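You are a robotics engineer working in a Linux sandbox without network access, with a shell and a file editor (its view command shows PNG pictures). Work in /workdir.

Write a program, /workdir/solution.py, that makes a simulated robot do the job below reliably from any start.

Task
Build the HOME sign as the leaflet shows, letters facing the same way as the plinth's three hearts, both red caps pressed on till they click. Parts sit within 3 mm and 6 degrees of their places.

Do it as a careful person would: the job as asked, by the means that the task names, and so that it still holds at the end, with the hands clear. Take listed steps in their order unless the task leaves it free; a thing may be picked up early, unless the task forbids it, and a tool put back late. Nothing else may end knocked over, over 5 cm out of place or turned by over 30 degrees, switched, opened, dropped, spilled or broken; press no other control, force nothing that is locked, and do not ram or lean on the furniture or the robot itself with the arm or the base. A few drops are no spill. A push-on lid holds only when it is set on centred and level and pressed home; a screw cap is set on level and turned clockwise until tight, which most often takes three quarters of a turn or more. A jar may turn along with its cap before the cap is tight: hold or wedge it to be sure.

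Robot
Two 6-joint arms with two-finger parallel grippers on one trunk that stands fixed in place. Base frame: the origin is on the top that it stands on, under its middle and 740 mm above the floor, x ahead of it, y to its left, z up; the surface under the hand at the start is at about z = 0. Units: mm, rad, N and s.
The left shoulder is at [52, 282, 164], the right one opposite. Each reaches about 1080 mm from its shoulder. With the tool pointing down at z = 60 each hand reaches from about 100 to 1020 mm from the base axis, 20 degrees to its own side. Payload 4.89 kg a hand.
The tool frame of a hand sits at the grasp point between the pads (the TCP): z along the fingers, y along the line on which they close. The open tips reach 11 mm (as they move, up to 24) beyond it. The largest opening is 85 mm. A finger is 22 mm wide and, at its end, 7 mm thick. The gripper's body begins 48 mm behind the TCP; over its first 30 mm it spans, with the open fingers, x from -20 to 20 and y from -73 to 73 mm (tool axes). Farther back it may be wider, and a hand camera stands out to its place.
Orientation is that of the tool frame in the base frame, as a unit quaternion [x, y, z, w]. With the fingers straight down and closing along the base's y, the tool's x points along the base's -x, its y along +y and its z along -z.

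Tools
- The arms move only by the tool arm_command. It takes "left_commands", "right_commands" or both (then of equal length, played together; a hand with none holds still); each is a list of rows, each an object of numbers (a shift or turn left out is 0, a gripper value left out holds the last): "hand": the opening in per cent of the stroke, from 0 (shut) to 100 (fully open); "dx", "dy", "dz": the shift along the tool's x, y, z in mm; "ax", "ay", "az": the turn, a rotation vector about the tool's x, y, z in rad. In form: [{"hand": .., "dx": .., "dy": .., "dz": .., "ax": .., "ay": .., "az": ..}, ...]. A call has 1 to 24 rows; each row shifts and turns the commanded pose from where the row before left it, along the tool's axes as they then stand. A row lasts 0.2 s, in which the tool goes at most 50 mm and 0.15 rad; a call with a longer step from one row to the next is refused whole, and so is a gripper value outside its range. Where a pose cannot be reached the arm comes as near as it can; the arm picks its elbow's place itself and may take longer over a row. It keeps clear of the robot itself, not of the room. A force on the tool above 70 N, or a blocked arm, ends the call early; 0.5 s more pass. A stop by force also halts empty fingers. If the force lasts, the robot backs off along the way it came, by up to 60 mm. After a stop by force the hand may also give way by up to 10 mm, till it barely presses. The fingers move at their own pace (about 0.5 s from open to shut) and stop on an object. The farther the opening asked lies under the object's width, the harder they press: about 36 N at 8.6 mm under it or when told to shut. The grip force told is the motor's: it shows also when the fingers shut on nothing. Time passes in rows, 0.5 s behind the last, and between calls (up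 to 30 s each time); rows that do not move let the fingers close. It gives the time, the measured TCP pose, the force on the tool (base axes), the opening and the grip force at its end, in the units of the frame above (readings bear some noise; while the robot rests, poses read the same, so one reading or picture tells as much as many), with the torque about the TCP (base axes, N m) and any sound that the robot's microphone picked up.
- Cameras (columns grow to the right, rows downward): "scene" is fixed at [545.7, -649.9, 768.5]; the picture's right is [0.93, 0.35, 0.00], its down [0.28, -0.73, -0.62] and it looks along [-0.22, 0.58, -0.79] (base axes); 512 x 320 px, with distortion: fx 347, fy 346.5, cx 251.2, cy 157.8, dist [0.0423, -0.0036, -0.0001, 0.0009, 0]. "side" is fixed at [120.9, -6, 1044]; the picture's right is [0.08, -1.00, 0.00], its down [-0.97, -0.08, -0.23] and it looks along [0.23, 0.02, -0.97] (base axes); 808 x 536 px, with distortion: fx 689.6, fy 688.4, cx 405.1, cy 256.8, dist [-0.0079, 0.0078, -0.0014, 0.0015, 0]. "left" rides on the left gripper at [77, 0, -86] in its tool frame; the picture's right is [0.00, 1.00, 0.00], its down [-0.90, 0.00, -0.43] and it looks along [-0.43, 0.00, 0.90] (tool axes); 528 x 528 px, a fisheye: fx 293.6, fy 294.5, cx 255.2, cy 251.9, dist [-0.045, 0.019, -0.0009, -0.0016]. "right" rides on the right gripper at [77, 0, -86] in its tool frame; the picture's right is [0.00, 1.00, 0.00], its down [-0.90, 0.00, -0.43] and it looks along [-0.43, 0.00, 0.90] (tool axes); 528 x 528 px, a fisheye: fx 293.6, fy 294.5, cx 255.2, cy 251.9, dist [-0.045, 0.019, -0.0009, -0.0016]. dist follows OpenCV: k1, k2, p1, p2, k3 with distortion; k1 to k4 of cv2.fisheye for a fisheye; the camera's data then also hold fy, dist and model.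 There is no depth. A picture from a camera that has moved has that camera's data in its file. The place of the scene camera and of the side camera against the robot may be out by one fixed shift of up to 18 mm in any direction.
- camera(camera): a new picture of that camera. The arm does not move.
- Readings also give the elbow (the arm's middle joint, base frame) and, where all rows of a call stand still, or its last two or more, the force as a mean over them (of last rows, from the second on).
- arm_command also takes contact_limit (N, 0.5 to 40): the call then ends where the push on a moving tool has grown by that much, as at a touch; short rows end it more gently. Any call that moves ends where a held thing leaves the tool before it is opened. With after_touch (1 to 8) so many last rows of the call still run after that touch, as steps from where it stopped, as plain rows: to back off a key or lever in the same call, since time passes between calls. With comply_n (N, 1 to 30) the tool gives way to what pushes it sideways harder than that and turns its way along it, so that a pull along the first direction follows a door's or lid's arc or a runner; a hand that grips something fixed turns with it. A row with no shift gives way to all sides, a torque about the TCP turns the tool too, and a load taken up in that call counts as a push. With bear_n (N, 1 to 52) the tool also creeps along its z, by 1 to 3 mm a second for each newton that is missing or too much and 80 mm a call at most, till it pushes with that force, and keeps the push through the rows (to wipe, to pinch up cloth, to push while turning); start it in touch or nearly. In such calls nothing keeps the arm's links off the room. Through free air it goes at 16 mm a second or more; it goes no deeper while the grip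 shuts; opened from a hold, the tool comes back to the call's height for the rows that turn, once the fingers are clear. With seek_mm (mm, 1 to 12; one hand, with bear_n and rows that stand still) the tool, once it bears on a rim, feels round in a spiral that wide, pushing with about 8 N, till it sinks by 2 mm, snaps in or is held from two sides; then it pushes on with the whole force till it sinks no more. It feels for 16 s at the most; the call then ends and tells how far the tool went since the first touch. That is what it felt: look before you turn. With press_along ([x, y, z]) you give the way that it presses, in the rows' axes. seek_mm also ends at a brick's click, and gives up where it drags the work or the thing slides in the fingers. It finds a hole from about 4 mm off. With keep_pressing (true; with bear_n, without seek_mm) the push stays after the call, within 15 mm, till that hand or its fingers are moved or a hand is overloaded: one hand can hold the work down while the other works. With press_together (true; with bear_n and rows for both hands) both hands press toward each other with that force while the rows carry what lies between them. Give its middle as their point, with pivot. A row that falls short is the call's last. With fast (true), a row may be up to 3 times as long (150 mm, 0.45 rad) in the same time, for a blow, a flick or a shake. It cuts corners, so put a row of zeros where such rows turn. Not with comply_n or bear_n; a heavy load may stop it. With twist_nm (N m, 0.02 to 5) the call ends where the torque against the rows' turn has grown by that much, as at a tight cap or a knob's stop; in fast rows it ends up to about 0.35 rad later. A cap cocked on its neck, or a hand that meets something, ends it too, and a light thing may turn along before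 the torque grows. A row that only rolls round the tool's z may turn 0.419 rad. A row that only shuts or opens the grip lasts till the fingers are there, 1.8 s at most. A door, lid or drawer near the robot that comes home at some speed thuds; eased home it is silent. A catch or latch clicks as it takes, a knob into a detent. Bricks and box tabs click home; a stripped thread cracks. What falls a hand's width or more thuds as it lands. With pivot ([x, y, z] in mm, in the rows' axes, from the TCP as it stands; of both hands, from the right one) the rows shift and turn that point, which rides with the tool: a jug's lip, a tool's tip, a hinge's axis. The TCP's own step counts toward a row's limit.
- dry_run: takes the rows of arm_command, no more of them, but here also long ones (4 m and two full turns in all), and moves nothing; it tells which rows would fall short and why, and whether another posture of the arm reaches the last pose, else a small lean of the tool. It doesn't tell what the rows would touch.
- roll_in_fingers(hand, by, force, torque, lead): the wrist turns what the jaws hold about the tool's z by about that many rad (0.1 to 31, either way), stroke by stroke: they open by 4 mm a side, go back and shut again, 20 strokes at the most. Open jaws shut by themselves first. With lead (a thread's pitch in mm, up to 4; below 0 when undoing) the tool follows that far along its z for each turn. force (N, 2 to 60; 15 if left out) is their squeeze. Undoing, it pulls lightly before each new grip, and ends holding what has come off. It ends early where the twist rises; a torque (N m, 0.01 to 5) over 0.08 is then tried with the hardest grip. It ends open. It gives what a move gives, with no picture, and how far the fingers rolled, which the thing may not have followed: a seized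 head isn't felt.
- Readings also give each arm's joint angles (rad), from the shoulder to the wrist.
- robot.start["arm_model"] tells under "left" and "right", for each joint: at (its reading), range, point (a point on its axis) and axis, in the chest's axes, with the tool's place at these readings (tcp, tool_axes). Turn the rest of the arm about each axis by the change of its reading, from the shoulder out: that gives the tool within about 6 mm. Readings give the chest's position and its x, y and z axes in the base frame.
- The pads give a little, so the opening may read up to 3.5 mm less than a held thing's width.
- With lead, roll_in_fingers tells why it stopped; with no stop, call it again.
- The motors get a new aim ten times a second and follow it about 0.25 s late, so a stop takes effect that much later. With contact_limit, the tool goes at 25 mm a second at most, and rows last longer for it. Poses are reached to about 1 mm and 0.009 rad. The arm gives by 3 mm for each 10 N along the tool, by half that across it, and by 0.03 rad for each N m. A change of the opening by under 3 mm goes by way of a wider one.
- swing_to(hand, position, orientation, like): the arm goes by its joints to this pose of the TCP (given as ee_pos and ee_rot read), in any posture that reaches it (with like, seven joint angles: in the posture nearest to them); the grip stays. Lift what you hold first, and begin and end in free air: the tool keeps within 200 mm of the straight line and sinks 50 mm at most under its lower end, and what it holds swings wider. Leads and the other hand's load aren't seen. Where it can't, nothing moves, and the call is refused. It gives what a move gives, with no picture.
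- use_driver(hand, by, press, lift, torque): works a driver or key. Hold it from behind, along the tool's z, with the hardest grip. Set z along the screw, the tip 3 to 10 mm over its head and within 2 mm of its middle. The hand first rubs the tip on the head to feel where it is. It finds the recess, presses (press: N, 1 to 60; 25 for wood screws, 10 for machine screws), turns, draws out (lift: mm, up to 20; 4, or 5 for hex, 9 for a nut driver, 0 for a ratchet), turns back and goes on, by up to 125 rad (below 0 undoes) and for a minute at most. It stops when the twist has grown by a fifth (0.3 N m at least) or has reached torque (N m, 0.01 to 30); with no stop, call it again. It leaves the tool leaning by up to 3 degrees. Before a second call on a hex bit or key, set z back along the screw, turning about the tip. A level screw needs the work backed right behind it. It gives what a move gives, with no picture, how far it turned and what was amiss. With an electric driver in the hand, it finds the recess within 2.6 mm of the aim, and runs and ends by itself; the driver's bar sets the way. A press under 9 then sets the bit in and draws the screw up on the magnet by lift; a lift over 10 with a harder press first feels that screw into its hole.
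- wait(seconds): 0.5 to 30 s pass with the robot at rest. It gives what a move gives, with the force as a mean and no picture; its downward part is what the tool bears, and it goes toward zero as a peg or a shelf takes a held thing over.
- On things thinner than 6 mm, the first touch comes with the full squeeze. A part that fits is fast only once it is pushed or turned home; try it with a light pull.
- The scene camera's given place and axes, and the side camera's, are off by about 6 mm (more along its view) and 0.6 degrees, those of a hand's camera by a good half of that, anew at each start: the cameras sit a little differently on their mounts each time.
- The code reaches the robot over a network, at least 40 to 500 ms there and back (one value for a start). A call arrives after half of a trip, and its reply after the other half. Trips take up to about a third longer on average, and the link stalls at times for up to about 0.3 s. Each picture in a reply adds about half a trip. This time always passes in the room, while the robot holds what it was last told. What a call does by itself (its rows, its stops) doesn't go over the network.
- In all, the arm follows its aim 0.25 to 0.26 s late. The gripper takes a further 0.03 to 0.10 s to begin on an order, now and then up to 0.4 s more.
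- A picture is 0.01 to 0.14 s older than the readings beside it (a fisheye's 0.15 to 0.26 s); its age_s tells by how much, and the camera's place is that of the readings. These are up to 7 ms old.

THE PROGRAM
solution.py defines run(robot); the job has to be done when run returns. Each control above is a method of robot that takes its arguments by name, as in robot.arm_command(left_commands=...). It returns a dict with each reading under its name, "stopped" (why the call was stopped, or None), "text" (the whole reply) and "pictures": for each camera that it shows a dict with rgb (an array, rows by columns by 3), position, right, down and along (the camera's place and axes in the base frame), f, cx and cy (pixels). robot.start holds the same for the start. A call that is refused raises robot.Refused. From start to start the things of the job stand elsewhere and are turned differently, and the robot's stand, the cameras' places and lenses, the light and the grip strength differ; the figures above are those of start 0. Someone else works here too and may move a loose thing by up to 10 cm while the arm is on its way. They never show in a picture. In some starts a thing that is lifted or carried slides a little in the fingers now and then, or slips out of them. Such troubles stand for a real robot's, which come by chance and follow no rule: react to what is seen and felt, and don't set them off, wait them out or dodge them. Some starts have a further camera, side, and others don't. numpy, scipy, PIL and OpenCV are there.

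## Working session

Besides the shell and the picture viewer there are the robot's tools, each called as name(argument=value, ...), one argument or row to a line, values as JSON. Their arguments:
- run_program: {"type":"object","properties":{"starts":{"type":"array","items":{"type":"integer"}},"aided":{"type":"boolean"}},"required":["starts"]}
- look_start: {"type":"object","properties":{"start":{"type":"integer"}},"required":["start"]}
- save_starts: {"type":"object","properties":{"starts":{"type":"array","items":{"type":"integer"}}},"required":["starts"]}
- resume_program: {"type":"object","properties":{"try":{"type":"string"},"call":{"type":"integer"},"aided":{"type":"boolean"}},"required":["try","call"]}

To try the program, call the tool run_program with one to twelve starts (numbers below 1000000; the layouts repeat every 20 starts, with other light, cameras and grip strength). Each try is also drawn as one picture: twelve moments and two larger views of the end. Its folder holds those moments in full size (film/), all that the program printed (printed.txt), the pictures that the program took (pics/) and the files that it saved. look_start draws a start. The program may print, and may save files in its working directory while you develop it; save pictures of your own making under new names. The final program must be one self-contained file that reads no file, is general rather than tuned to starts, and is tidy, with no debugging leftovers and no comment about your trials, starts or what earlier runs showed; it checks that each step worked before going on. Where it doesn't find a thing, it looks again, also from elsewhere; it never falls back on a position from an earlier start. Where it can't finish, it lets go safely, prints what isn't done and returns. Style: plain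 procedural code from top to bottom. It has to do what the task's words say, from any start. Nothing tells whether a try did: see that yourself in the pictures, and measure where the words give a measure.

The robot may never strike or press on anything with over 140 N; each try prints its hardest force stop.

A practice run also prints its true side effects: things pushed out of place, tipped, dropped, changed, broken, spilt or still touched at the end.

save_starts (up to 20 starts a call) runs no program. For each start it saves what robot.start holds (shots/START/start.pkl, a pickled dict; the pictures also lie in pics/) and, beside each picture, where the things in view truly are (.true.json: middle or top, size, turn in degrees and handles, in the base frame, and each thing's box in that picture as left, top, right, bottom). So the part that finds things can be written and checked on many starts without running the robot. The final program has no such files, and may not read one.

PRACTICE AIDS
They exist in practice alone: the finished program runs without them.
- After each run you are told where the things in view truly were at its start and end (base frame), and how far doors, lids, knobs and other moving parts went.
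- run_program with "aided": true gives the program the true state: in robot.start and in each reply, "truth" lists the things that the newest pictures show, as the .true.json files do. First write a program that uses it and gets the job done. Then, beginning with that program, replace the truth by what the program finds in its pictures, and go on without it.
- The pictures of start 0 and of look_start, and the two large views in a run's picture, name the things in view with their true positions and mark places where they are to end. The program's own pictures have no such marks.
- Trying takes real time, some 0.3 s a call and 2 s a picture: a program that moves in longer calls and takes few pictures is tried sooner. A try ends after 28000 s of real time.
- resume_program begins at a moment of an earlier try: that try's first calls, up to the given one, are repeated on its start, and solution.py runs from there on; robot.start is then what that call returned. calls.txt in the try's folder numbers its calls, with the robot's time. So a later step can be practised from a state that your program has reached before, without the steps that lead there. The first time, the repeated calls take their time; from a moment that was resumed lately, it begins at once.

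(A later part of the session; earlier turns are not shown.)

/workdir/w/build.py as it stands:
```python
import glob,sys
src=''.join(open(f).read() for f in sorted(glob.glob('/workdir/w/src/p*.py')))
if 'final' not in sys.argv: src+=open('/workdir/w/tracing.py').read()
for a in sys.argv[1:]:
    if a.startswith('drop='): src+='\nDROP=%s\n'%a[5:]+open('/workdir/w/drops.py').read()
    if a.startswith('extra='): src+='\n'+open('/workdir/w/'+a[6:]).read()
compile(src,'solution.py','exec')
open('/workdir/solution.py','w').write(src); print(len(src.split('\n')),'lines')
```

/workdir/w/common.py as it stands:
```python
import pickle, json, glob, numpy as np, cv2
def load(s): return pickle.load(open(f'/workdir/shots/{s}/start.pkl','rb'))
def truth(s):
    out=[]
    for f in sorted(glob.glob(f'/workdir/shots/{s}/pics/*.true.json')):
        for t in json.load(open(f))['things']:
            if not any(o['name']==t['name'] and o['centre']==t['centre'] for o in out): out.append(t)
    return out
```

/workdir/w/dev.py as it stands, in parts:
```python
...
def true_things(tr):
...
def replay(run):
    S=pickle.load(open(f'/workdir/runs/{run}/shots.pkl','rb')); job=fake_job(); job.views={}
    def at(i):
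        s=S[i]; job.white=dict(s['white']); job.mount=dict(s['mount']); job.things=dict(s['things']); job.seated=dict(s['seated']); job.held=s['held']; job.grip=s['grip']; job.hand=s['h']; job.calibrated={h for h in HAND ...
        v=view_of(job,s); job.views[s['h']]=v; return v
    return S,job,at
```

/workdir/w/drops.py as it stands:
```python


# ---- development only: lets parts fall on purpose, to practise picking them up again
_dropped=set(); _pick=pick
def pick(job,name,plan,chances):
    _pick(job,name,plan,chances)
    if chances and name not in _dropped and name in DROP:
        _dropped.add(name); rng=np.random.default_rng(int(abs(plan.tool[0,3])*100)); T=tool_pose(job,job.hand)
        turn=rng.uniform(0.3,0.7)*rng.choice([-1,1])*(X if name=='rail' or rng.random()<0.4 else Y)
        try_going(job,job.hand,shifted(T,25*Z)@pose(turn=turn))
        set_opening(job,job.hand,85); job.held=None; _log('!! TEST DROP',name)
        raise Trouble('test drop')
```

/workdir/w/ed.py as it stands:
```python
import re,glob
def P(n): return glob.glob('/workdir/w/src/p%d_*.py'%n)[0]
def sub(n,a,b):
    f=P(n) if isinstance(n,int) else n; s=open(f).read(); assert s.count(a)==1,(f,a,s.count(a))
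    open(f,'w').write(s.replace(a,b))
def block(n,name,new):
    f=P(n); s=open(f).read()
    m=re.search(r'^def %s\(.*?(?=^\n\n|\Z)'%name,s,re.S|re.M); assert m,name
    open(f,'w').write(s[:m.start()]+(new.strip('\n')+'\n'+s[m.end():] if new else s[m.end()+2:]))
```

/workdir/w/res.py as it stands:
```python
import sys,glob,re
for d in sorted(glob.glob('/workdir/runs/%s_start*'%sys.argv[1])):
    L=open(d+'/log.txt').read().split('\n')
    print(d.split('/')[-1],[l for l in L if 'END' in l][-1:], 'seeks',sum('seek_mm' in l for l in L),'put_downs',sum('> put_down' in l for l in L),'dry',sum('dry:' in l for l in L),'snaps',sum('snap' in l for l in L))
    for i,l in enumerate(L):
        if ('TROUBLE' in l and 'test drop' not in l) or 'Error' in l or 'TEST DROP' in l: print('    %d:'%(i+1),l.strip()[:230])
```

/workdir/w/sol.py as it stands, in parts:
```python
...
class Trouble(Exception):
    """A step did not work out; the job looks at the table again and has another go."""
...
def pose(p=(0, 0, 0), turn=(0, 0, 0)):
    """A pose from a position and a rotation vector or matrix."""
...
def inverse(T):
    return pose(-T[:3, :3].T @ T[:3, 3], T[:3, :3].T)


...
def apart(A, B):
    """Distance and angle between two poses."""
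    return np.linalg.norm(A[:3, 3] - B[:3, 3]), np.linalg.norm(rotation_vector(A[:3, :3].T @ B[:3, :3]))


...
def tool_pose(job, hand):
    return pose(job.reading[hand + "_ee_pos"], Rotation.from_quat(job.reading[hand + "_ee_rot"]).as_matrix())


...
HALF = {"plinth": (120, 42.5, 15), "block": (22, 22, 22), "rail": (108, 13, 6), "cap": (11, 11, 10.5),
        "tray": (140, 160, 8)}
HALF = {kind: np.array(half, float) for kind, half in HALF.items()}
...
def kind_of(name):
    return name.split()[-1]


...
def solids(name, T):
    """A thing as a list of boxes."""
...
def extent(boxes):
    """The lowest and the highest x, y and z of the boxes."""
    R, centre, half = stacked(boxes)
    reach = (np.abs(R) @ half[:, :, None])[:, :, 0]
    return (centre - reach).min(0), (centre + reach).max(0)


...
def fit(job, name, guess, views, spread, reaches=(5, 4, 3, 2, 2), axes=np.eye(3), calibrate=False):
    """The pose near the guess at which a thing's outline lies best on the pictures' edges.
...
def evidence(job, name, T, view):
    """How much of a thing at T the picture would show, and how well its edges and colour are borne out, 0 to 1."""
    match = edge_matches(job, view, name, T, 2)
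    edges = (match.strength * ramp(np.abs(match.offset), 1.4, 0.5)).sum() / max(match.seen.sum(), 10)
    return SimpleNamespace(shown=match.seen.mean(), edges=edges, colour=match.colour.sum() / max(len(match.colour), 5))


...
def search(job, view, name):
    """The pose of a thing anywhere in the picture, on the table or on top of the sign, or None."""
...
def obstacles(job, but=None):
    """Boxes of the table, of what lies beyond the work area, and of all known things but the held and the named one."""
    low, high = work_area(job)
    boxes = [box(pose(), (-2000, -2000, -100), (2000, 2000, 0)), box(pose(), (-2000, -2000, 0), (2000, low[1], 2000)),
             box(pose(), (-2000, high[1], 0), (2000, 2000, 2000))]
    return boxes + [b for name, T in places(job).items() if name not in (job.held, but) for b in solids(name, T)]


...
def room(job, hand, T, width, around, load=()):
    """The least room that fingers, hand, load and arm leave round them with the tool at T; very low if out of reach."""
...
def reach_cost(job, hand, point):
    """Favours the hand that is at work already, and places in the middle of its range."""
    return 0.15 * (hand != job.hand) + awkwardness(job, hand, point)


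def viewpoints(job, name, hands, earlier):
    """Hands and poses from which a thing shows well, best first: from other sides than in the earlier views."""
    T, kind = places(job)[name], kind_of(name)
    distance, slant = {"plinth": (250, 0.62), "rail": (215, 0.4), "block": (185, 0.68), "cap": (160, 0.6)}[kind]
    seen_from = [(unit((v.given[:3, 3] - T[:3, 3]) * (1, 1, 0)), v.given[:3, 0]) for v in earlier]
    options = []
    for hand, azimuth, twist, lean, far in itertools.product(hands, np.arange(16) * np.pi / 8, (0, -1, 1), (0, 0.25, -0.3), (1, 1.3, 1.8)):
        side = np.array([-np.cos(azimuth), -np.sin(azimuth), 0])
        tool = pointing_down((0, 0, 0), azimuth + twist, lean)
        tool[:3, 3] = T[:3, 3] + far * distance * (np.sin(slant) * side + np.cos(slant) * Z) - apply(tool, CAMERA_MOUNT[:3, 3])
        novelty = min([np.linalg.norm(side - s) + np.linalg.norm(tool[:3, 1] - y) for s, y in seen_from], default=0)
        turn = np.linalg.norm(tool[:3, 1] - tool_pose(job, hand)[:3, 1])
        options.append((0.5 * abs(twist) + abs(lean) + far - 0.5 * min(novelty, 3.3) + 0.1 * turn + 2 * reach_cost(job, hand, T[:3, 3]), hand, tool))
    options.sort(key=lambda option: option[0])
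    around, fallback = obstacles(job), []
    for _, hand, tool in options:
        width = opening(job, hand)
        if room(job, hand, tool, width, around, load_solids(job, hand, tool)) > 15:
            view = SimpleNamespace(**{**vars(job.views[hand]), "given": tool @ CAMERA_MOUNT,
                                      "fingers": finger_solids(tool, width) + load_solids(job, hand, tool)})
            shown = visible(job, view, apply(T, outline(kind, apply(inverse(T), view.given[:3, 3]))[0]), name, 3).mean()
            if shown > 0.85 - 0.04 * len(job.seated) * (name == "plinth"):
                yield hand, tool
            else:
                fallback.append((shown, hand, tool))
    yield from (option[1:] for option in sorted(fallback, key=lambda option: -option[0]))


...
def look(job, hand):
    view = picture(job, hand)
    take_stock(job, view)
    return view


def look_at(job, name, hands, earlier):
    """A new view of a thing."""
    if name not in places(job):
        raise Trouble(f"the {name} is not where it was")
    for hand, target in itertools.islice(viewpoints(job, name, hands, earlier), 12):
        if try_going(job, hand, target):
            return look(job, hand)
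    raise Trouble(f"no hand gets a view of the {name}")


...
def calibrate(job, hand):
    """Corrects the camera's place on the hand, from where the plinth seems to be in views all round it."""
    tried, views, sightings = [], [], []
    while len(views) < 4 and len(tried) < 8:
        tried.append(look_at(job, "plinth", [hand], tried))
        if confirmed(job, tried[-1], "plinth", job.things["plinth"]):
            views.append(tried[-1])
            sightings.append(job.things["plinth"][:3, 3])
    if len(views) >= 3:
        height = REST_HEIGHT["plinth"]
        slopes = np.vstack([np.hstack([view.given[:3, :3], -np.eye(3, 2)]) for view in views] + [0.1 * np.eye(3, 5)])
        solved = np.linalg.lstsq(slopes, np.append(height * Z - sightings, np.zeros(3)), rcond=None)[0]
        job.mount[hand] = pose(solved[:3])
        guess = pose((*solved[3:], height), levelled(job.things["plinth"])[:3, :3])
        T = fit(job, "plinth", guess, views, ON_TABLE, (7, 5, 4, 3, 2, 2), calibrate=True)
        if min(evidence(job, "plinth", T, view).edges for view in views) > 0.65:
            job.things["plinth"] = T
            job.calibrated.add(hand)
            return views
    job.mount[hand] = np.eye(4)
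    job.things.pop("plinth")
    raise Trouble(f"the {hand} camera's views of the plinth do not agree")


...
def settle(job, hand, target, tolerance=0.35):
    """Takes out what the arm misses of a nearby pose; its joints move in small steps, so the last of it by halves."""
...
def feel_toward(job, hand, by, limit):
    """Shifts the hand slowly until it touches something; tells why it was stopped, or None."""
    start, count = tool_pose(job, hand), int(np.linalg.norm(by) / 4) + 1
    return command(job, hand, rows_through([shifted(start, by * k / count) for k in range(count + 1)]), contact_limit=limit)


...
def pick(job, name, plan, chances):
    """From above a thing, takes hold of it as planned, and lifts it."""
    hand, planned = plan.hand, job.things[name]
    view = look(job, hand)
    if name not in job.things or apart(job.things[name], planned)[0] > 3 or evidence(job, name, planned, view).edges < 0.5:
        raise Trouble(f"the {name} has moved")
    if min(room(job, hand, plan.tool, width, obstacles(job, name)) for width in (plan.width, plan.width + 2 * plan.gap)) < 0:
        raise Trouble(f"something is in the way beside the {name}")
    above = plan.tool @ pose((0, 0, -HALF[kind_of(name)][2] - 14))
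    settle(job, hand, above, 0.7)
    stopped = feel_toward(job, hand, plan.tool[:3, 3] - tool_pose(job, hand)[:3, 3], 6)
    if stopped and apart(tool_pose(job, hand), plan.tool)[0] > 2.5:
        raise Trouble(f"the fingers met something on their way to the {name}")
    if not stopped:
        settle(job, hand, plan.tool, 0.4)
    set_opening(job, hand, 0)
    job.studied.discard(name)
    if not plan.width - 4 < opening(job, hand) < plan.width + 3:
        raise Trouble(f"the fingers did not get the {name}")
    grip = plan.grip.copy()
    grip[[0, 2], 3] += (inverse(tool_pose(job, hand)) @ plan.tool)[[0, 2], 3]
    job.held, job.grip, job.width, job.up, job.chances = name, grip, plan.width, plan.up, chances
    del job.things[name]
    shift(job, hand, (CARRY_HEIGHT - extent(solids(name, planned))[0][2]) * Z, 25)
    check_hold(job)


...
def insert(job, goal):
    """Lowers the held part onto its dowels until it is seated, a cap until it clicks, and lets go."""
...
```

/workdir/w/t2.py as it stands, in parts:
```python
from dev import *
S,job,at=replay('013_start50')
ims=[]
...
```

```bash
cd /workdir/w; cp -r src src_013; cat > /tmp/e.py <<'EOF'
import sys; sys.path.insert(0,'/workdir/w')
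from ed import *
sub(5,'''def viewpoints(job, name, hands, earlier):
    """Hands and poses from which a thing shows well, best first: from other sides than in the earlier views."""''',
'''def viewpoints(job, name, hands, earlier, aside):
    """Hands and poses from which a thing shows well, best first: from other sides than in the earlier views.

    The camera should look past the thing by about the angle aside.
    """''')
sub(5,'''    for hand, azimuth, twist, lean, far in itertools.product(hands, np.arange(16) * np.pi / 8, (0, -1, 1), (0, 0.25, -0.3), (1, 1.3, 1.8)):
''','''    for hand, azimuth, twist, lean, far in itertools.product(hands, np.arange(16) * np.pi / 8, (0, -0.7, 0.7, -1.1, 1.1),
                                                             (0, 0.25, -0.3), (1, 1.3, 1.8)):
''')
sub(5,'''        options.append((0.5 * abs(twist) + abs(lean) + far - 0.5 * min(novelty, 3.3) + 0.1 * turn + 2 * reach_cost(job, hand, T[:3, 3]), hand, tool))
''','''        cost = (1.5 if aside else 0.6) * abs(twist - aside) + abs(lean) + far - 0.5 * min(novelty, 3.3) + 0.1 * turn
        options.append((cost + 2 * reach_cost(job, hand, T[:3, 3]), hand, tool))
''')
sub(6,'def look_at(job, name, hands, earlier):','def look_at(job, name, hands, earlier, aside=0.0):')
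sub(6,'viewpoints(job, name, hands, earlier), 12)','viewpoints(job, name, hands, earlier, aside), 12)')
sub(6,'''    while len(views) < 4 and len(tried) < 8:
        tried.append(look_at(job, "plinth", [hand], tried))
''','''    while len(views) < 6 and len(tried) < 9:
        tried.append(look_at(job, "plinth", [hand], tried, (0, 0.7, -0.7)[len(tried) % 3]))
''')
sub(6,'''    hand, planned = plan.hand, job.things[name]
    view = look(job, hand)
    if name not in job.things or apart(job.things[name], planned)[0] > 3 or evidence(job, name, planned, view).edges < 0.5:
        raise Trouble(f"the {name} has moved")
    if min(room(job, hand, plan.tool, width, obstacles(job, name)) for width in (plan.width, plan.width + 2 * plan.gap)) < 0:
        raise Trouble(f"something is in the way beside the {name}")
    above = plan.tool @ pose((0, 0, -HALF[kind_of(name)][2] - 14))
    settle(job, hand, above, 0.7)
    stopped = feel_toward(job, hand, plan.tool[:3, 3] - tool_pose(job, hand)[:3, 3], 6)
    if stopped and apart(tool_pose(job, hand), plan.tool)[0] > 2.5:
        raise Trouble(f"the fingers met something on their way to the {name}")
    if not stopped:
        settle(job, hand, plan.tool, 0.4)
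''','''    hand, planned = plan.hand, job.things[name]
    view = look(job, hand)
    T = fit(job, name, planned, [view], (0.5, 0.5, 0.3, 0.004, 0.004, 0.01))
    if apart(T, planned)[0] > 3.5 or evidence(job, name, T, view).edges < 0.5:
        raise Trouble(f"the {name} has moved")
    job.things[name], tool = T, T @ inverse(planned) @ plan.tool
    if min(room(job, hand, tool, width, obstacles(job, name)) for width in (plan.width, plan.width + 2 * plan.gap)) < -0.5:
        raise Trouble(f"something is in the way beside the {name}")
    settle(job, hand, tool @ pose((0, 0, -HALF[kind_of(name)][2] - 14)), 0.7)
    stopped = feel_toward(job, hand, tool[:3, 3] - tool_pose(job, hand)[:3, 3], 6)
    if stopped and apart(tool_pose(job, hand), tool)[0] > 2.5:
        raise Trouble(f"the fingers met something on their way to the {name}")
    if not stopped:
        settle(job, hand, tool, 0.4)
''')
sub(6,"(inverse(tool_pose(job, hand)) @ plan.tool)[[0, 2], 3]","(inverse(tool_pose(job, hand)) @ tool)[[0, 2], 3]")
sub(6,"extent(solids(name, planned))","extent(solids(name, T))")
EOF
python3 /tmp/e.py; cat > t9.py <<'EOF'
from dev import *
S,job,at=replay('013_start50')
import re
L=open('/workdir/runs/013_start50/log.txt').read().split('\n')
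for i,l in enumerate(L):
    m=re.search(r'> pick +(\w+ block|rail|\w+ cap)',l)
    if m:
        n=int(re.search(r'picture (\d+)',L[i+1]).group(1)); v=at(n); name=m.group(1); P=job.things[name]
        T=fit(job,name,P,[v],(0.5,0.5,0.3,0.004,0.004,0.01))
        tr=true_things(S[n]['truth']).get(name)
        print(n,name,'edges %.2f -> %.2f'%(evidence(job,name,P,v).edges,evidence(job,name,T,v).edges),'moved',(T-P)[:3,3],'%.3f'%apart(T,P)[1],'err',(P-tr)[:3,3],'->',(T-tr)[:3,3])
EOF
python3 t9.py
```

```text
16 H block edges 0.68 -> 0.92 moved [-0.22  0.41 -0.27] 0.002 err [-0.39 -0.05  0.21] -> [-0.61  0.36 -0.06]
22 heart block edges 0.93 -> 0.93 moved [-0.05  0.1  -0.01] 0.006 err [0.15 0.16 0.64] -> [0.1  0.27 0.63]
30 M block edges 0.82 -> 0.99 moved [-0.41  0.   -0.06] 0.000 err [-1.17  0.38  0.4 ] -> [-1.58  0.38  0.35]
35 M block edges 0.36 -> 0.95 moved [ 0.65 -0.57  0.1 ] 0.002 err [-0.98  0.56  0.1 ] -> [-0.33 -0.01  0.21]
40 M block edges 0.37 -> 0.94 moved [ 0.97  0.04 -0.16] 0.003 err [-1.16  0.09  0.27] -> [-0.19  0.13  0.1 ]
45 M block edges 0.41 -> 0.93 moved [ 0.82 -0.1  -0.06] 0.003 err [-0.98  0.27  0.12] -> [-0.16  0.16  0.06]
50 M block edges 0.31 -> 0.91 moved [ 0.91  0.1  -0.21] 0.003 err [-1.06  0.19  0.39] -> [-0.15  0.29  0.18]
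56 M block edges 0.36 -> 0.95 moved [ 0.99  0.08 -0.19] 0.002 err [-1.18  0.04  0.39] -> [-0.19  0.12  0.2 ]
61 M block edges 0.41 -> 0.97 moved [ 0.92 -0.07 -0.02] 0.003 err [-1.15  0.23  0.23] -> [-0.23  0.17  0.21]
65 E block edges 0.52 -> 0.98 moved [-0.25 -0.76 -0.05] 0.003 err [-0.44  1.04  0.18] -> [-0.69  0.28  0.13]
74 M block edges 0.31 -> 0.97 moved [ 1.14  0.08 -0.13] 0.003 err [-1.22  0.28  0.46] -> [-0.08  0.37  0.34]
78 M block edges 0.68 -> 0.95 moved [ 0.34 -0.52 -0.12] 0.001 err [-0.56  0.8   0.25] -> [-0.22  0.28  0.13]
84 rail edges 0.07 -> 0.78 moved [ 1.35 -1.07  0.1 ] 0.004 err [-1.55  1.1  -1.4 ] -> [-0.2   0.03 -1.31]
88 rail edges 0.27 -> 0.90 moved [-0.89  0.65 -0.24] 0.002 err [-0.79  0.53  1.56] -> [-1.68  1.18  1.32]
92 rail edges 0.09 -> 0.84 moved [ 0.85 -0.93  0.15] 0.002 err [-1.5   1.34 -1.35] -> [-0.65  0.41 -1.19]
96 rail edges 0.24 -> 0.82 moved [-0.74  0.82  0.1 ] 0.002 err [-0.98  0.2  -1.93] -> [-1.73  1.02 -1.84]
100 rail edges 0.18 -> 0.82 moved [ 0.65 -0.99  0.02] 0.005 err [-1.38  0.53  0.46] -> [-0.72 -0.46  0.48]
104 rail edges 0.36 -> 0.84 moved [-0.19  0.72  0.12] 0.002 err [-0.83  0.29 -1.59] -> [-1.02  1.01 -1.46]
108 rail edges 0.18 -> 0.79 moved [ 0.35 -1.2  -0.03] 0.005 err [-0.95  0.81  0.86] -> [-0.6  -0.38  0.83]
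112 rail edges 0.33 -> 0.85 moved [-0.62  0.66 -0.27] 0.002 err [-0.94  0.39  1.96] -> [-1.56  1.05  1.69]
116 rail edges 0.10 -> 0.85 moved [ 0.67 -0.95  0.2 ] 0.002 err [-1.5   1.26 -0.9 ] -> [-0.83  0.31 -0.7 ]
120 rail edges 0.35 -> 0.83 moved [-0.7   0.65 -0.22] 0.002 err [-0.76  0.49  2.05] -> [-1.47  1.15  1.83]
124 rail edges 0.16 -> 0.79 moved [ 0.59 -1.14 -0.01] 0.005 err [-1.26  0.67  0.67] -> [-0.67 -0.47  0.65]
128 rail edges 0.18 -> 0.84 moved [-0.73  0.86  0.11] 0.003 err [-0.74  0.36 -1.31] -> [-1.48  1.22 -1.21]
132 rail edges 0.13 -> 0.86 moved [ 0.78 -0.82  0.24] 0.002 err [-1.52  1.15 -0.75] -> [-0.74  0.34 -0.52]
136 rail edges 0.18 -> 0.84 moved [-0.75  0.63  0.11] 0.001 err [-0.8   0.33 -1.25] -> [-1.55  0.96 -1.13]
```

```bash
cd /workdir; python3 w/build.py
```

```text
1641 lines
```

run_program(
  starts=[50,51,52,53,54,55,56,57,58,59],
  aided=true,
)

```text
start 50: the program ran to its end; ended at 2987 s after 5122 calls; force stops 0; side effects: none; picture: runs/014_start50/film.png
truly, at the start (base frame, mm): sign plinth middle [214.0, -90.0, 50.0], turned 50.0 degrees; black letter block middle [398.0, 4.0, 22.0], turned -126.0 degrees; white letter block middle [330.0, 243.0, 27.0], turned -63.0 degrees; blue letter block middle [406.0, -161.0, 22.0], turned -93.0 degrees; purple letter block middle [222.0, 125.0, 27.0], turned -177.0 degrees; sign rail middle [333.0, -356.0, 17.0], turned -151.0 degrees; red dowel cap middle [279.0, -460.0, 15.0], turned 94.0 degrees; red dowel cap middle [207.0, -425.0, 15.0], turned -110.0 degrees; sign leaflet middle [589.0, -83.0, 133.0], turned -90.0 degrees; letter tray middle [303.0, 222.0, 8.0], turned -94.0 degrees; rail tray middle [311.0, -381.0, 8.0], turned -88.0 degrees
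truly, at the end (base frame, mm): sign plinth middle [214.0, -90.0, 50.0], turned 50.0 degrees; black letter block middle [165.0, -149.0, 56.0], turned 50.0 degrees; white letter block middle [198.0, -110.0, 56.0], turned 51.0 degrees; blue letter block middle [231.0, -70.0, 56.0], turned 51.0 degrees; purple letter block middle [264.0, -31.0, 56.0], turned 50.0 degrees; sign rail middle [214.0, -90.0, 84.0], turned -130.0 degrees; red dowel cap middle [279.0, -460.0, 15.0], turned 94.0 degrees; red dowel cap middle [164.0, -150.0, 101.0], turned -104.0 degrees; sign leaflet middle [589.0, -83.0, 133.0], turned -90.0 degrees; rail tray middle [311.0, -381.0, 8.0], turned -88.0 degrees
the right hand did not arrive: stopped in row 10 (right hand): the held thing left the tool; the commanded pose is now the measured one
the right hand did not arrive: stopped in row 8 (right hand): the held thing left the tool; the commanded pose is now the measured one
no hand gets a grip on the second cap
no hand gets a grip on the second cap
no hand gets a grip on the second cap
no hand gets a grip on the second cap
no hand gets a grip on the second cap
no hand gets a grip on the second cap
no hand gets a grip on the second cap
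no hand gets a grip on the second cap
no hand gets a grip on the second cap
no hand gets a grip on the second cap
no hand gets a grip on the second cap
no hand gets a grip on the second cap
no hand gets a grip on the second cap
no hand gets a grip on the second cap
not done: second cap not in place

start 51: the program ran to its end; ended at 1516 s after 1437 calls; force stops 0; side effects: none; picture: runs/014_start51/film.png
truly, at the start (base frame, mm): sign plinth middle [145.0, -220.0, 50.0], turned 141.0 degrees; black letter block middle [436.0, 159.0, 27.0], turned 90.0 degrees; white letter block middle [452.0, 6.0, 27.0], turned -173.0 degrees; blue letter block middle [435.0, -125.0, 22.0], turned 156.0 degrees; purple letter block middle [222.0, 49.0, 27.0], turned 155.0 degrees; sign rail middle [342.0, -484.0, 19.0], turned 160.0 degrees; red dowel cap middle [341.0, -324.0, 10.0], turned 1.0 degrees; red dowel cap middle [445.0, -206.0, 10.0], turned 43.0 degrees; sign leaflet middle [643.0, -171.0, 133.0], turned -91.0 degrees; letter tray middle [337.0, 99.0, 8.0], turned -99.0 degrees; rail tray middle [318.0, -547.0, 8.0], turned -73.0 degrees
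truly, at the end (base frame, mm): sign plinth middle [145.0, -220.0, 50.0], turned 141.0 degrees; black letter block middle [205.0, -269.0, 56.0], turned 141.0 degrees; white letter block middle [166.0, -237.0, 56.0], turned 141.0 degrees; blue letter block middle [125.0, -204.0, 56.0], turned 141.0 degrees; purple letter block middle [85.0, -171.0, 56.0], turned 141.0 degrees; sign rail middle [50.0, -336.0, 6.0], turned 146.0 degrees; red dowel cap middle [341.0, -324.0, 10.0], turned 1.0 degrees; red dowel cap middle [445.0, -206.0, 10.0], turned 43.0 degrees; sign leaflet middle [643.0, -171.0, 133.0], turned -91.0 degrees; letter tray middle [337.0, 99.0, 8.0], turned -99.0 degrees
the right camera's views of the plinth do not agree
the fingers met something on their way to the rail
the right hand did not arrive: stopped in row 7 (right hand): the held thing left the tool; the commanded pose is now the measured one
no hand gets a grip on the rail
no hand gets a grip on the rail
no hand gets a grip on the rail
no hand gets a grip on the rail
no hand gets a grip on the rail
no hand gets a grip on the rail
no hand gets a grip on the rail
no hand gets a grip on the rail
no hand gets a grip on the rail
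no hand gets a grip on the rail
no hand gets a grip on the rail
no hand gets a grip on the rail
not done: rail, first cap, second cap not in place

start 52: the program ran to its end; ended at 634 s after 403 calls; force stops 0; side effects: none; picture: runs/014_start52/film.png
truly, at the start (base frame, mm): sign plinth middle [191.0, -100.0, 50.0], turned 121.0 degrees; black letter block middle [372.0, 323.0, 27.0], turned 153.0 degrees; white letter block middle [377.0, 240.0, 27.0], turned 60.0 degrees; blue letter block middle [416.0, -10.0, 22.0], turned 145.0 degrees; purple letter block middle [299.0, 288.0, 27.0], turned -96.0 degrees; sign rail middle [310.0, -395.0, 19.0], turned -90.0 degrees; red dowel cap middle [361.0, -328.0, 15.0], turned 165.0 degrees; red dowel cap middle [357.0, -125.0, 10.0], turned -51.0 degrees; sign leaflet middle [588.0, -105.0, 133.0], turned -90.0 degrees; letter tray middle [298.0, 223.0, 8.0], turned -86.0 degrees; rail tray middle [300.0, -395.0, 8.0], turned -90.0 degrees
truly, at the end (base frame, mm): sign plinth middle [190.0, -100.0, 50.0], turned 121.0 degrees; black letter block middle [230.0, -167.0, 56.0], turned 121.0 degrees; white letter block middle [204.0, -122.0, 56.0], turned 121.0 degrees; blue letter block middle [177.0, -78.0, 56.0], turned 121.0 degrees; purple letter block middle [150.0, -33.0, 56.0], turned 121.0 degrees; sign rail middle [190.0, -100.0, 84.0], turned -59.0 degrees; red dowel cap middle [230.0, -167.0, 101.0], turned 163.0 degrees; red dowel cap middle [150.0, -33.0, 101.0], turned -49.0 degrees; sign leaflet middle [588.0, -105.0, 133.0], turned -90.0 degrees; rail tray middle [300.0, -395.0, 8.0], turned -90.0 degrees
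the H block did not go down on its dowel
the sign is built

start 53: the program ran to its end; ended at 570 s after 365 calls; force stops 0; side effects: none; picture: runs/014_start53/film.png
truly, at the start (base frame, mm): sign plinth middle [376.0, -133.0, 50.0], turned 153.0 degrees; black letter block middle [455.0, 245.0, 27.0], turned 174.0 degrees; white letter block middle [383.0, 226.0, 27.0], turned 90.0 degrees; blue letter block middle [257.0, 112.0, 27.0], turned -19.0 degrees; purple letter block middle [286.0, 224.0, 27.0], turned 169.0 degrees; sign rail middle [411.0, -365.0, 18.0], turned -143.0 degrees; red dowel cap middle [209.0, -134.0, 10.0], turned 136.0 degrees; red dowel cap middle [179.0, -399.0, 10.0], turned 7.0 degrees; sign leaflet middle [638.0, -105.0, 133.0], turned -90.0 degrees; rail tray middle [359.0, -393.0, 8.0], turned -92.0 degrees; letter tray middle [339.0, 235.0, 8.0], turned -78.0 degrees
truly, at the end (base frame, mm): sign plinth middle [376.0, -133.0, 50.0], turned 153.0 degrees; black letter block middle [445.0, -168.0, 56.0], turned 153.0 degrees; white letter block middle [399.0, -144.0, 56.0], turned 153.0 degrees; blue letter block middle [352.0, -122.0, 56.0], turned 153.0 degrees; purple letter block middle [306.0, -97.0, 56.0], turned 153.0 degrees; sign rail middle [376.0, -133.0, 84.0], turned 153.0 degrees; red dowel cap middle [306.0, -98.0, 101.0], turned 136.0 degrees; red dowel cap middle [445.0, -168.0, 101.0], turned 9.0 degrees; sign leaflet middle [638.0, -105.0, 133.0], turned -90.0 degrees; rail tray middle [359.0, -393.0, 8.0], turned -92.0 degrees
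the sign is built

start 54: the program ran to its end; ended at 2233 s after 4768 calls; force stops 0; side effects: none; picture: runs/014_start54/film.png
truly, at the start (base frame, mm): sign plinth middle [265.0, -105.0, 50.0], turned -90.0 degrees; black letter block middle [160.0, -89.0, 22.0], turned 107.0 degrees; white letter block middle [429.0, -99.0, 22.0], turned 1.0 degrees; blue letter block middle [145.0, -2.0, 22.0], turned 82.0 degrees; purple letter block middle [262.0, 289.0, 27.0], turned 86.0 degrees; sign rail middle [322.0, -400.0, 19.0], turned -90.0 degrees; red dowel cap middle [187.0, -215.0, 10.0], turned -7.0 degrees; red dowel cap middle [282.0, -507.0, 15.0], turned -160.0 degrees; sign leaflet middle [588.0, -105.0, 133.0], turned -90.0 degrees; letter tray middle [276.0, 202.0, 8.0], turned -90.0 degrees; rail tray middle [312.0, -400.0, 8.0], turned -90.0 degrees
truly, at the end (base frame, mm): sign plinth middle [265.0, -105.0, 50.0], turned -90.0 degrees; black letter block middle [266.0, -28.0, 56.0], turned -90.0 degrees; white letter block middle [266.0, -79.0, 56.0], turned -90.0 degrees; blue letter block middle [265.0, -131.0, 56.0], turned -90.0 degrees; purple letter block middle [265.0, -184.0, 56.0], turned -90.0 degrees; sign rail middle [265.0, -105.0, 84.0], turned -90.0 degrees; red dowel cap middle [265.0, -27.0, 101.0], turned -14.0 degrees; red dowel cap middle [282.0, -507.0, 15.0], turned -160.0 degrees; sign leaflet middle [588.0, -105.0, 133.0], turned -90.0 degrees; rail tray middle [312.0, -400.0, 8.0], turned -90.0 degrees
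no hand gets a grip on the second cap
no hand gets a grip on the second cap
no hand gets a grip on the second cap
no hand gets a grip on the second cap
no hand gets a grip on the second cap
no hand gets a grip on the second cap
no hand gets a grip on the second cap
no hand gets a grip on the second cap
the right hand does not get to [ 282. -506.   32.]
no hand gets a grip on the second cap
no hand gets a grip on the second cap
no hand gets a grip on the second cap
no hand gets a grip on the second cap
no hand gets a grip on the second cap
not done: second cap not in place

start 55: the program ran to its end; ended at 673 s after 385 calls; force stops 0; side effects: none; picture: runs/014_start55/film.png
truly, at the start (base frame, mm): sign plinth middle [432.0, -4.0, 50.0], turned 114.0 degrees; black letter block middle [275.0, 124.0, 22.0], turned 146.0 degrees; white letter block middle [282.0, 337.0, 27.0], turned 86.0 degrees; blue letter block middle [157.0, 14.0, 22.0], turned 174.0 degrees; purple letter block middle [456.0, 433.0, 27.0], turned -171.0 degrees; sign rail middle [190.0, -84.0, 6.0], turned 22.0 degrees; red dowel cap middle [225.0, -247.0, 15.0], turned 29.0 degrees; red dowel cap middle [230.0, 64.0, 10.0], turned -79.0 degrees; sign leaflet middle [642.0, -7.0, 133.0], turned -89.0 degrees; letter tray middle [337.0, 325.0, 8.0], turned -85.0 degrees; rail tray middle [350.0, -295.0, 8.0], turned -90.0 degrees
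truly, at the end (base frame, mm): sign plinth middle [432.0, -4.0, 50.0], turned 114.0 degrees; black letter block middle [463.0, -75.0, 56.0], turned 114.0 degrees; white letter block middle [443.0, -28.0, 56.0], turned 114.0 degrees; blue letter block middle [421.0, 20.0, 56.0], turned 114.0 degrees; purple letter block middle [401.0, 67.0, 56.0], turned 114.0 degrees; sign rail middle [431.0, -4.0, 84.0], turned -66.0 degrees; red dowel cap middle [463.0, -76.0, 101.0], turned 23.0 degrees; red dowel cap middle [401.0, 67.0, 101.0], turned -78.0 degrees; letter tray middle [337.0, 325.0, 8.0], turned -85.0 degrees; sign leaflet middle [642.0, -7.0, 133.0], turned -89.0 degrees
the M block did not go down on its dowel
the sign is built

start 56: the program ran to its end; ended at 481 s after 353 calls; force stops 0; side effects: none; picture: runs/014_start56/film.png
truly, at the start (base frame, mm): sign plinth middle [322.0, 237.0, 50.0], turned -11.0 degrees; black letter block middle [365.0, 128.0, 22.0], turned 20.0 degrees; white letter block middle [402.0, 595.0, 27.0], turned 130.0 degrees; blue letter block middle [354.0, 501.0, 27.0], turned 154.0 degrees; purple letter block middle [266.0, 577.0, 27.0], turned -89.0 degrees; sign rail middle [332.0, -158.0, 19.0], turned -120.0 degrees; red dowel cap middle [265.0, 125.0, 10.0], turned 43.0 degrees; red dowel cap middle [284.0, -30.0, 15.0], turned -2.0 degrees; sign leaflet middle [641.0, 229.0, 133.0], turned -92.0 degrees; rail tray middle [312.0, -128.0, 8.0], turned -116.0 degrees; folded teal t-shirt middle [302.0, 1185.0, 31.0], turned -89.0 degrees; folded teal t-shirt middle [304.0, 1189.0, 10.0], turned -91.0 degrees
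truly, at the end (base frame, mm): sign plinth middle [322.0, 236.0, 50.0], turned -11.0 degrees; black letter block middle [245.0, 252.0, 56.0], turned -11.0 degrees; white letter block middle [296.0, 241.0, 56.0], turned -11.0 degrees; blue letter block middle [347.0, 231.0, 56.0], turned -11.0 degrees; purple letter block middle [398.0, 221.0, 56.0], turned -12.0 degrees; sign rail middle [322.0, 236.0, 84.0], turned 169.0 degrees; red dowel cap middle [398.0, 221.0, 101.0], turned 45.0 degrees; red dowel cap middle [245.0, 251.0, 101.0], turned 3.0 degrees; sign leaflet middle [641.0, 229.0, 133.0], turned -92.0 degrees; rail tray middle [312.0, -128.0, 8.0], turned -116.0 degrees
the sign is built

start 57: the program ran to its end; ended at 1341 s after 762 calls; force stops 0; side effects: none; picture: runs/014_start57/film.png
truly, at the start (base frame, mm): sign plinth middle [243.0, -173.0, 50.0], turned -180.0 degrees; black letter block middle [336.0, 166.0, 27.0], turned -63.0 degrees; white letter block middle [447.0, -222.0, 22.0], turned -72.0 degrees; blue letter block middle [211.0, 184.0, 27.0], turned -28.0 degrees; purple letter block middle [416.0, 209.0, 27.0], turned -18.0 degrees; sign rail middle [378.0, -529.0, 16.0], turned 151.0 degrees; red dowel cap middle [431.0, -157.0, 10.0], turned -116.0 degrees; red dowel cap middle [159.0, -286.0, 10.0], turned -31.0 degrees; sign leaflet middle [646.0, -170.0, 133.0], turned -89.0 degrees; rail tray middle [344.0, -493.0, 8.0], turned -100.0 degrees; letter tray middle [331.0, 122.0, 8.0], turned -80.0 degrees
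truly, at the end (base frame, mm): sign plinth middle [210.0, -96.0, 50.0], turned -176.0 degrees; black letter block middle [288.0, -90.0, 56.0], turned -176.0 degrees; white letter block middle [236.0, -94.0, 56.0], turned -176.0 degrees; blue letter block middle [184.0, -98.0, 56.0], turned -177.0 degrees; purple letter block middle [132.0, -101.0, 56.0], turned -176.0 degrees; sign rail middle [211.0, -95.0, 84.0], turned -176.0 degrees; red dowel cap middle [288.0, -91.0, 101.0], turned -109.0 degrees; red dowel cap middle [132.0, -101.0, 101.0], turned -32.0 degrees; letter tray middle [331.0, 122.0, 8.0], turned -80.0 degrees
the H block sits oddly in the fingers
the H block sits oddly in the fingers
the H block sits oddly in the fingers
the H block sits oddly in the fingers
the H block sits oddly in the fingers
the H block sits oddly in the fingers
the H block sits oddly in the fingers
the H block sits oddly in the fingers
the right hand did not arrive: stopped in row 4 (right hand): the held thing left the tool; the commanded pose is now the measured one
the left hand did not arrive: stopped in row 8 (left hand): the held thing left the tool; the commanded pose is now the measured one
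the rail did not go down on its dowel
the rail did not go down on its dowel
the sign is built

start 58: the program ran to its end; ended at 487 s after 380 calls; force stops 0; side effects: none; picture: runs/014_start58/film.png
truly, at the start (base frame, mm): sign plinth middle [315.0, -55.0, 50.0], turned -90.0 degrees; black letter block middle [451.0, 293.0, 27.0], turned -79.0 degrees; white letter block middle [200.0, -45.0, 22.0], turned -29.0 degrees; blue letter block middle [431.0, 62.0, 22.0], turned -19.0 degrees; purple letter block middle [393.0, 365.0, 27.0], turned -152.0 degrees; sign rail middle [279.0, -324.0, 11.0], turned -47.0 degrees; red dowel cap middle [456.0, -192.0, 10.0], turned 121.0 degrees; red dowel cap middle [418.0, -427.0, 15.0], turned -178.0 degrees; sign leaflet middle [632.0, -86.0, 133.0], turned -90.0 degrees; rail tray middle [336.0, -372.0, 8.0], turned -94.0 degrees; letter tray middle [328.0, 284.0, 8.0], turned -78.0 degrees
truly, at the end (base frame, mm): sign plinth middle [315.0, -55.0, 50.0], turned -90.0 degrees; black letter block middle [315.0, 22.0, 56.0], turned -90.0 degrees; white letter block middle [315.0, -29.0, 56.0], turned -90.0 degrees; blue letter block middle [315.0, -82.0, 56.0], turned -90.0 degrees; purple letter block middle [315.0, -133.0, 56.0], turned -90.0 degrees; sign rail middle [316.0, -56.0, 84.0], turned -90.0 degrees; red dowel cap middle [315.0, 23.0, 101.0], turned 121.0 degrees; red dowel cap middle [315.0, -133.0, 101.0], turned 179.0 degrees; sign leaflet middle [632.0, -86.0, 133.0], turned -90.0 degrees; rail tray middle [336.0, -372.0, 8.0], turned -94.0 degrees
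the sign is built

start 59: the program ran to its end; ended at 658 s after 489 calls; force stops 0; side effects: none; picture: runs/014_start59/film.png
truly, at the start (base frame, mm): sign plinth middle [320.0, -18.0, 50.0], turned -89.0 degrees; black letter block middle [377.0, 214.0, 27.0], turned -88.0 degrees; white letter block middle [400.0, 289.0, 27.0], turned 85.0 degrees; blue letter block middle [480.0, 64.0, 22.0], turned -44.0 degrees; purple letter block middle [259.0, 359.0, 27.0], turned -117.0 degrees; sign rail middle [144.0, -127.0, 6.0], turned -125.0 degrees; red dowel cap middle [384.0, -395.0, 15.0], turned 20.0 degrees; red dowel cap middle [224.0, 40.0, 10.0], turned 0.0 degrees; sign leaflet middle [640.0, 65.0, 133.0], turned -90.0 degrees; letter tray middle [351.0, 306.0, 8.0], turned -89.0 degrees; rail tray middle [349.0, -324.0, 8.0], turned -83.0 degrees
truly, at the end (base frame, mm): sign plinth middle [320.0, -18.0, 50.0], turned -89.0 degrees; black letter block middle [319.0, 61.0, 56.0], turned -89.0 degrees; white letter block middle [320.0, 8.0, 56.0], turned -89.0 degrees; blue letter block middle [321.0, -43.0, 56.0], turned -89.0 degrees; purple letter block middle [321.0, -95.0, 56.0], turned -89.0 degrees; sign rail middle [320.0, -19.0, 84.0], turned -89.0 degrees; red dowel cap middle [322.0, -96.0, 100.0], turned 34.0 degrees; red dowel cap middle [318.0, 60.0, 101.0], turned -11.0 degrees; rail tray middle [349.0, -324.0, 8.0], turned -83.0 degrees; sign leaflet middle [640.0, 65.0, 133.0], turned -90.0 degrees
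the right camera's views of the plinth do not agree
the left hand did not arrive: it fell short
the sign is built
```

```bash
cd /workdir; python3 w/res.py 014 | grep -v "no hand gets" | cut -c1-200; grep -n "mount" runs/014_start5*/log.txt | cut -c1-160; grep -h "studied" runs/014_start5[2-9]/log.txt | sed 's/T(.*err/err/' | cut -c1-100 | awk 'NR%3==0' | head -40
```

```text
014_start50 ['END calls 5122 pictures 125 real 2244 s robot t 2987.0'] seeks 0 put_downs 3 dry 2926 snaps 1
    119: !! TROUBLE the right hand did not arrive: stopped in row 10 (right hand): the held thing left the tool; the commanded pose is now the measured one
    276: !! TROUBLE the right hand did not arrive: stopped in row 8 (right hand): the held thing left the tool; the commanded pose is now the measured one
014_start51 ['END calls 1437 pictures 95 real 1272 s robot t 1516.0'] seeks 0 put_downs 0 dry 706 snaps 0
    14: !! TROUBLE the right camera's views of the plinth do not agree
    202: !! TROUBLE the fingers met something on their way to the rail
    224: !! TROUBLE the right hand did not arrive: stopped in row 7 (right hand): the held thing left the tool; the commanded pose is now the measured one
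014_start52 ['END calls 403 pictures 65 real 493 s robot t 634.3'] seeks 0 put_downs 0 dry 0 snaps 2
    64: !! TROUBLE the H block did not go down on its dowel
014_start53 ['END calls 365 pictures 60 real 474 s robot t 570.2'] seeks 0 put_downs 0 dry 0 snaps 2
014_start54 ['END calls 4768 pictures 98 real 1795 s robot t 2233.1'] seeks 0 put_downs 0 dry 2796 snaps 1
    2510: !! TROUBLE the right hand does not get to [ 282. -506.   32.]
014_start55 ['END calls 385 pictures 62 real 515 s robot t 673.1'] seeks 0 put_downs 0 dry 4 snaps 2
    127: !! TROUBLE the M block did not go down on its dowel
014_start56 ['END calls 353 pictures 58 real 425 s robot t 480.5'] seeks 0 put_downs 0 dry 0 snaps 2
014_start57 ['END calls 762 pictures 113 real 955 s robot t 1340.5'] seeks 0 put_downs 4 dry 8 snaps 2
    61: !! TROUBLE the H block sits oddly in the fingers
    67: !! TROUBLE the H block sits oddly in the fingers
    73: !! TROUBLE the H block sits oddly in the fingers
    79: !! TROUBLE the H block sits oddly in the fingers
    109: !! TROUBLE the H block sits oddly in the fingers
    115: !! TROUBLE the H block sits oddly in the fingers
    121: !! TROUBLE the H block sits oddly in the fingers
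    127: !! TROUBLE the H block sits oddly in the fingers
    187: !! TROUBLE the right hand did not arrive: stopped in row 4 (right hand): the held thing left the tool; the commanded pose is now the measured one
    263: !! TROUBLE the left hand did not arrive: stopped in row 8 (left hand): the held thing left the tool; the commanded pose is now the measured one
    380: !! TROUBLE the rail did not go down on its dowel
    395: !! TROUBLE the rail did not go down on its dowel
014_start58 ['END calls 380 pictures 58 real 435 s robot t 487.2'] seeks 0 put_downs 0 dry 0 snaps 2
014_start59 ['END calls 489 pictures 73 real 546 s robot t 658.1'] seeks 0 put_downs 1 dry 9 snaps 2
    15: !! TROUBLE the right camera's views of the plinth do not agree
    146: !! TROUBLE the left hand did not arrive: it fell short
runs/014_start50/log.txt:14: mount [ 0.6  -0.43  2.02] [-2.44  1.22 -2.43] [0.89, 0.85, 0.94, 0.88, 0.79, 0.82]
runs/014_start50/log.txt:35: mount [2.63 0.31 3.84] [-7.69 -3.83 -4.67] [0.94, 0.77, 0.96, 0.9, 0.9, 0.79]
runs/014_start51/log.txt:26: mount [ 1.68 -0.11 -0.67] [ 1.32 -1.75 -4.36] [0.95, 0.91, 0.85, 0.93, 0.85, 0.88]
runs/014_start51/log.txt:60: mount [-0.97  2.6  -0.78] [-3.3  -2.46 -0.07] [0.92, 0.79, 0.88, 0.95, 0.91, 0.88]
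runs/014_start52/log.txt:14: mount [1.7  1.04 0.19] [ 0.38  1.48 -6.31] [0.95, 0.88, 0.88, 0.79, 0.9, 0.9]
runs/014_start52/log.txt:33: mount [-0.44 -3.56 -1.  ] [-2.05  1.61  0.6 ] [0.94, 0.87, 0.86, 0.92, 0.89, 0.94]
runs/014_start53/log.txt:17: mount [ 2.74 -2.38 -4.13] [-2.86 -4.06 -3.68] [0.89, 0.86, 0.86, 0.84, 0.92, 0.89]
runs/014_start53/log.txt:35: mount [ 0.85 -0.18  1.35] [-2.74  2.68 -3.5 ] [0.87, 0.87, 0.85, 0.87, 0.93, 0.91]
runs/014_start54/log.txt:17: mount [ 3.72 -1.14  1.32] [-5.26  0.87 -1.77] [0.81, 0.9, 0.9, 0.91, 0.93, 0.86]
runs/014_start54/log.txt:36: mount [ 1.75 -1.92 -4.07] [-2.04  0.43  4.83] [0.88, 0.88, 0.96, 0.92, 0.8, 0.8]
runs/014_start55/log.txt:14: mount [0.73 0.49 0.71] [-1.7  -1.45 -2.02] [0.88, 0.8, 0.88, 0.86, 0.92, 0.93]
runs/014_start55/log.txt:30: mount [-2.48 -0.94 -2.17] [-3.81  6.02 -3.11] [0.9, 0.92, 0.87, 0.91, 0.92, 0.91]
runs/014_start56/log.txt:17: mount [-2.37  2.48  1.01] [-0.76  0.22 11.59] [0.91, 0.85, 0.89, 0.94, 0.89, 0.93]
runs/014_start56/log.txt:36: mount [0.08 3.89 0.62] [-2.15  2.83  1.85] [0.96, 0.88, 0.89, 0.89, 0.88, 0.89]
runs/014_start57/log.txt:19: mount [ 1.68 -3.46 -2.2 ] [-0.62 -2.29  2.86] [0.8, 0.96, 0.86, 0.87, 0.93, 0.93]
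runs/014_start57/log.txt:39: mount [ 1.51  1.11 -0.78] [-3.48  6.73 -2.25] [0.84, 0.89, 0.86, 0.89, 0.81, 0.85]
runs/014_start58/log.txt:17: mount [ 1.98 -1.79  4.77] [-4.32  3.62  0.57] [0.93, 0.9, 0.93, 0.93, 0.72, 0.74]
runs/014_start58/log.txt:36: mount [-3.91 -2.65  6.23] [-1.11  5.04 -0.44] [0.86, 0.87, 0.96, 0.95, 0.75, 0.75]
runs/014_start59/log.txt:28: mount [ 1.04 -3.66 -2.13] [-5.77  2.22 -6.49] [0.9, 0.93, 0.88, 0.9, 0.85, 0.89]
runs/014_start59/log.txt:45: mount [-0.52 -0.05 -1.6 ] [-2.78 -4.22  1.64] [0.8, 0.87, 0.96, 0.86, 0.73, 0.75]
   studied heart block err [0.51 0.05 0.51] yaw 0.3 (true tilt 0) [0.89, 0.88, 0.88]
   studied rail err [ 0.89  0.2  -0.15] yaw -179.9 (true tilt 0) [0.92, 0.63]
 studied plinth err [-0.08  0.05 -0.  ] yaw -0.1 (true tilt 0) [0.87, 0.87, 0.85, 0.87, 0.93, 0.91]
   studied M block err [-0.44 -0.41  0.26] yaw -0.4 (true tilt 0) [0.95, 0.9, 0.92]
   studied first cap err [-0.23 -0.07  0.49] yaw -143.9 (true tilt 0) [0.99, 1.0]
   studied H block err [0.4  0.69 0.12] yaw 0.1 (true tilt 0) [0.9, 0.85, 0.87]
   studied E block err [0.2  0.51 0.16] yaw 0.5 (true tilt 0) [0.99, 0.91]
   studied second cap err [-0.48  1.11  0.65] yaw 33.1 (true tilt 0) [0.96, 0.96]
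   studied second cap err [-0.51  1.    0.4 ] yaw 104.1 (true tilt 0) [0.99, 0.98]
   studied second cap err [-0.37  1.15  0.37] yaw 146.8 (true tilt 0) [0.98, 0.99]
   studied second cap err [-0.51  0.99  0.57] yaw 24.3 (true tilt 0) [0.98, 0.97]
   studied second cap err [-0.45  0.89  0.27] yaw 147.0 (true tilt 0) [0.99, 0.99]
   studied H block err [-0.34  0.18  0.24] yaw 0.2 (true tilt 0) [0.83, 0.93]
   studied E block err [0.14 0.3  0.3 ] yaw 0.6 (true tilt 0) [0.9, 0.87, 0.92]
   studied second cap err [ 0.1  -0.38  0.44] yaw 171.6 (true tilt 0) [1.0, 1.0]
   studied heart block err [-0.9  -0.19  0.19] yaw -0.1 (true tilt 0) [0.87, 0.82]
   studied rail err [-0.57 -0.66 -0.34] yaw 179.4 (true tilt 0) [0.97, 0.94]
 studied plinth err [-0.06 -0.2  -0.  ] yaw -0.2 (true tilt 0) [0.84, 0.89, 0.86, 0.89, 0.81, 0.85]
   studied heart block err [ 0.51 -0.18  0.22] yaw -1.1 (true tilt 0) [0.9, 0.9]
   studied M block err [ 0.15 -0.71  0.03] yaw -0.5 (true tilt 0) [1.0, 0.97]
   studied E block err [-0.31 -0.58  0.09] yaw 0.0 (true tilt 0) [0.99, 0.89]
   studied first cap err [ 0.52 -0.22  0.39] yaw -93.1 (true tilt 0) [1.0, 1.0]
   studied H block err [-0.96  0.43  0.02] yaw 0.0 (true tilt 0) [0.9, 0.87]
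   studied E block err [-0.33  0.6   0.15] yaw -0.1 (true tilt 0) [0.91, 0.92]
   studied second cap err [-0.35 -0.81  0.58] yaw 140.5 (true tilt 0) [1.0, 1.0]
   studied heart block err [-0.29  0.05  0.19] yaw -0.1 (true tilt 0) [0.91, 0.92]
   studied E block err [ 0.28 -0.46  0.14] yaw -0.5 (true tilt 0) [0.98, 0.77]
   studied second cap err [-0.04 -0.03  0.35] yaw -63.7 (true tilt 0) [0.98, 1.0]
```

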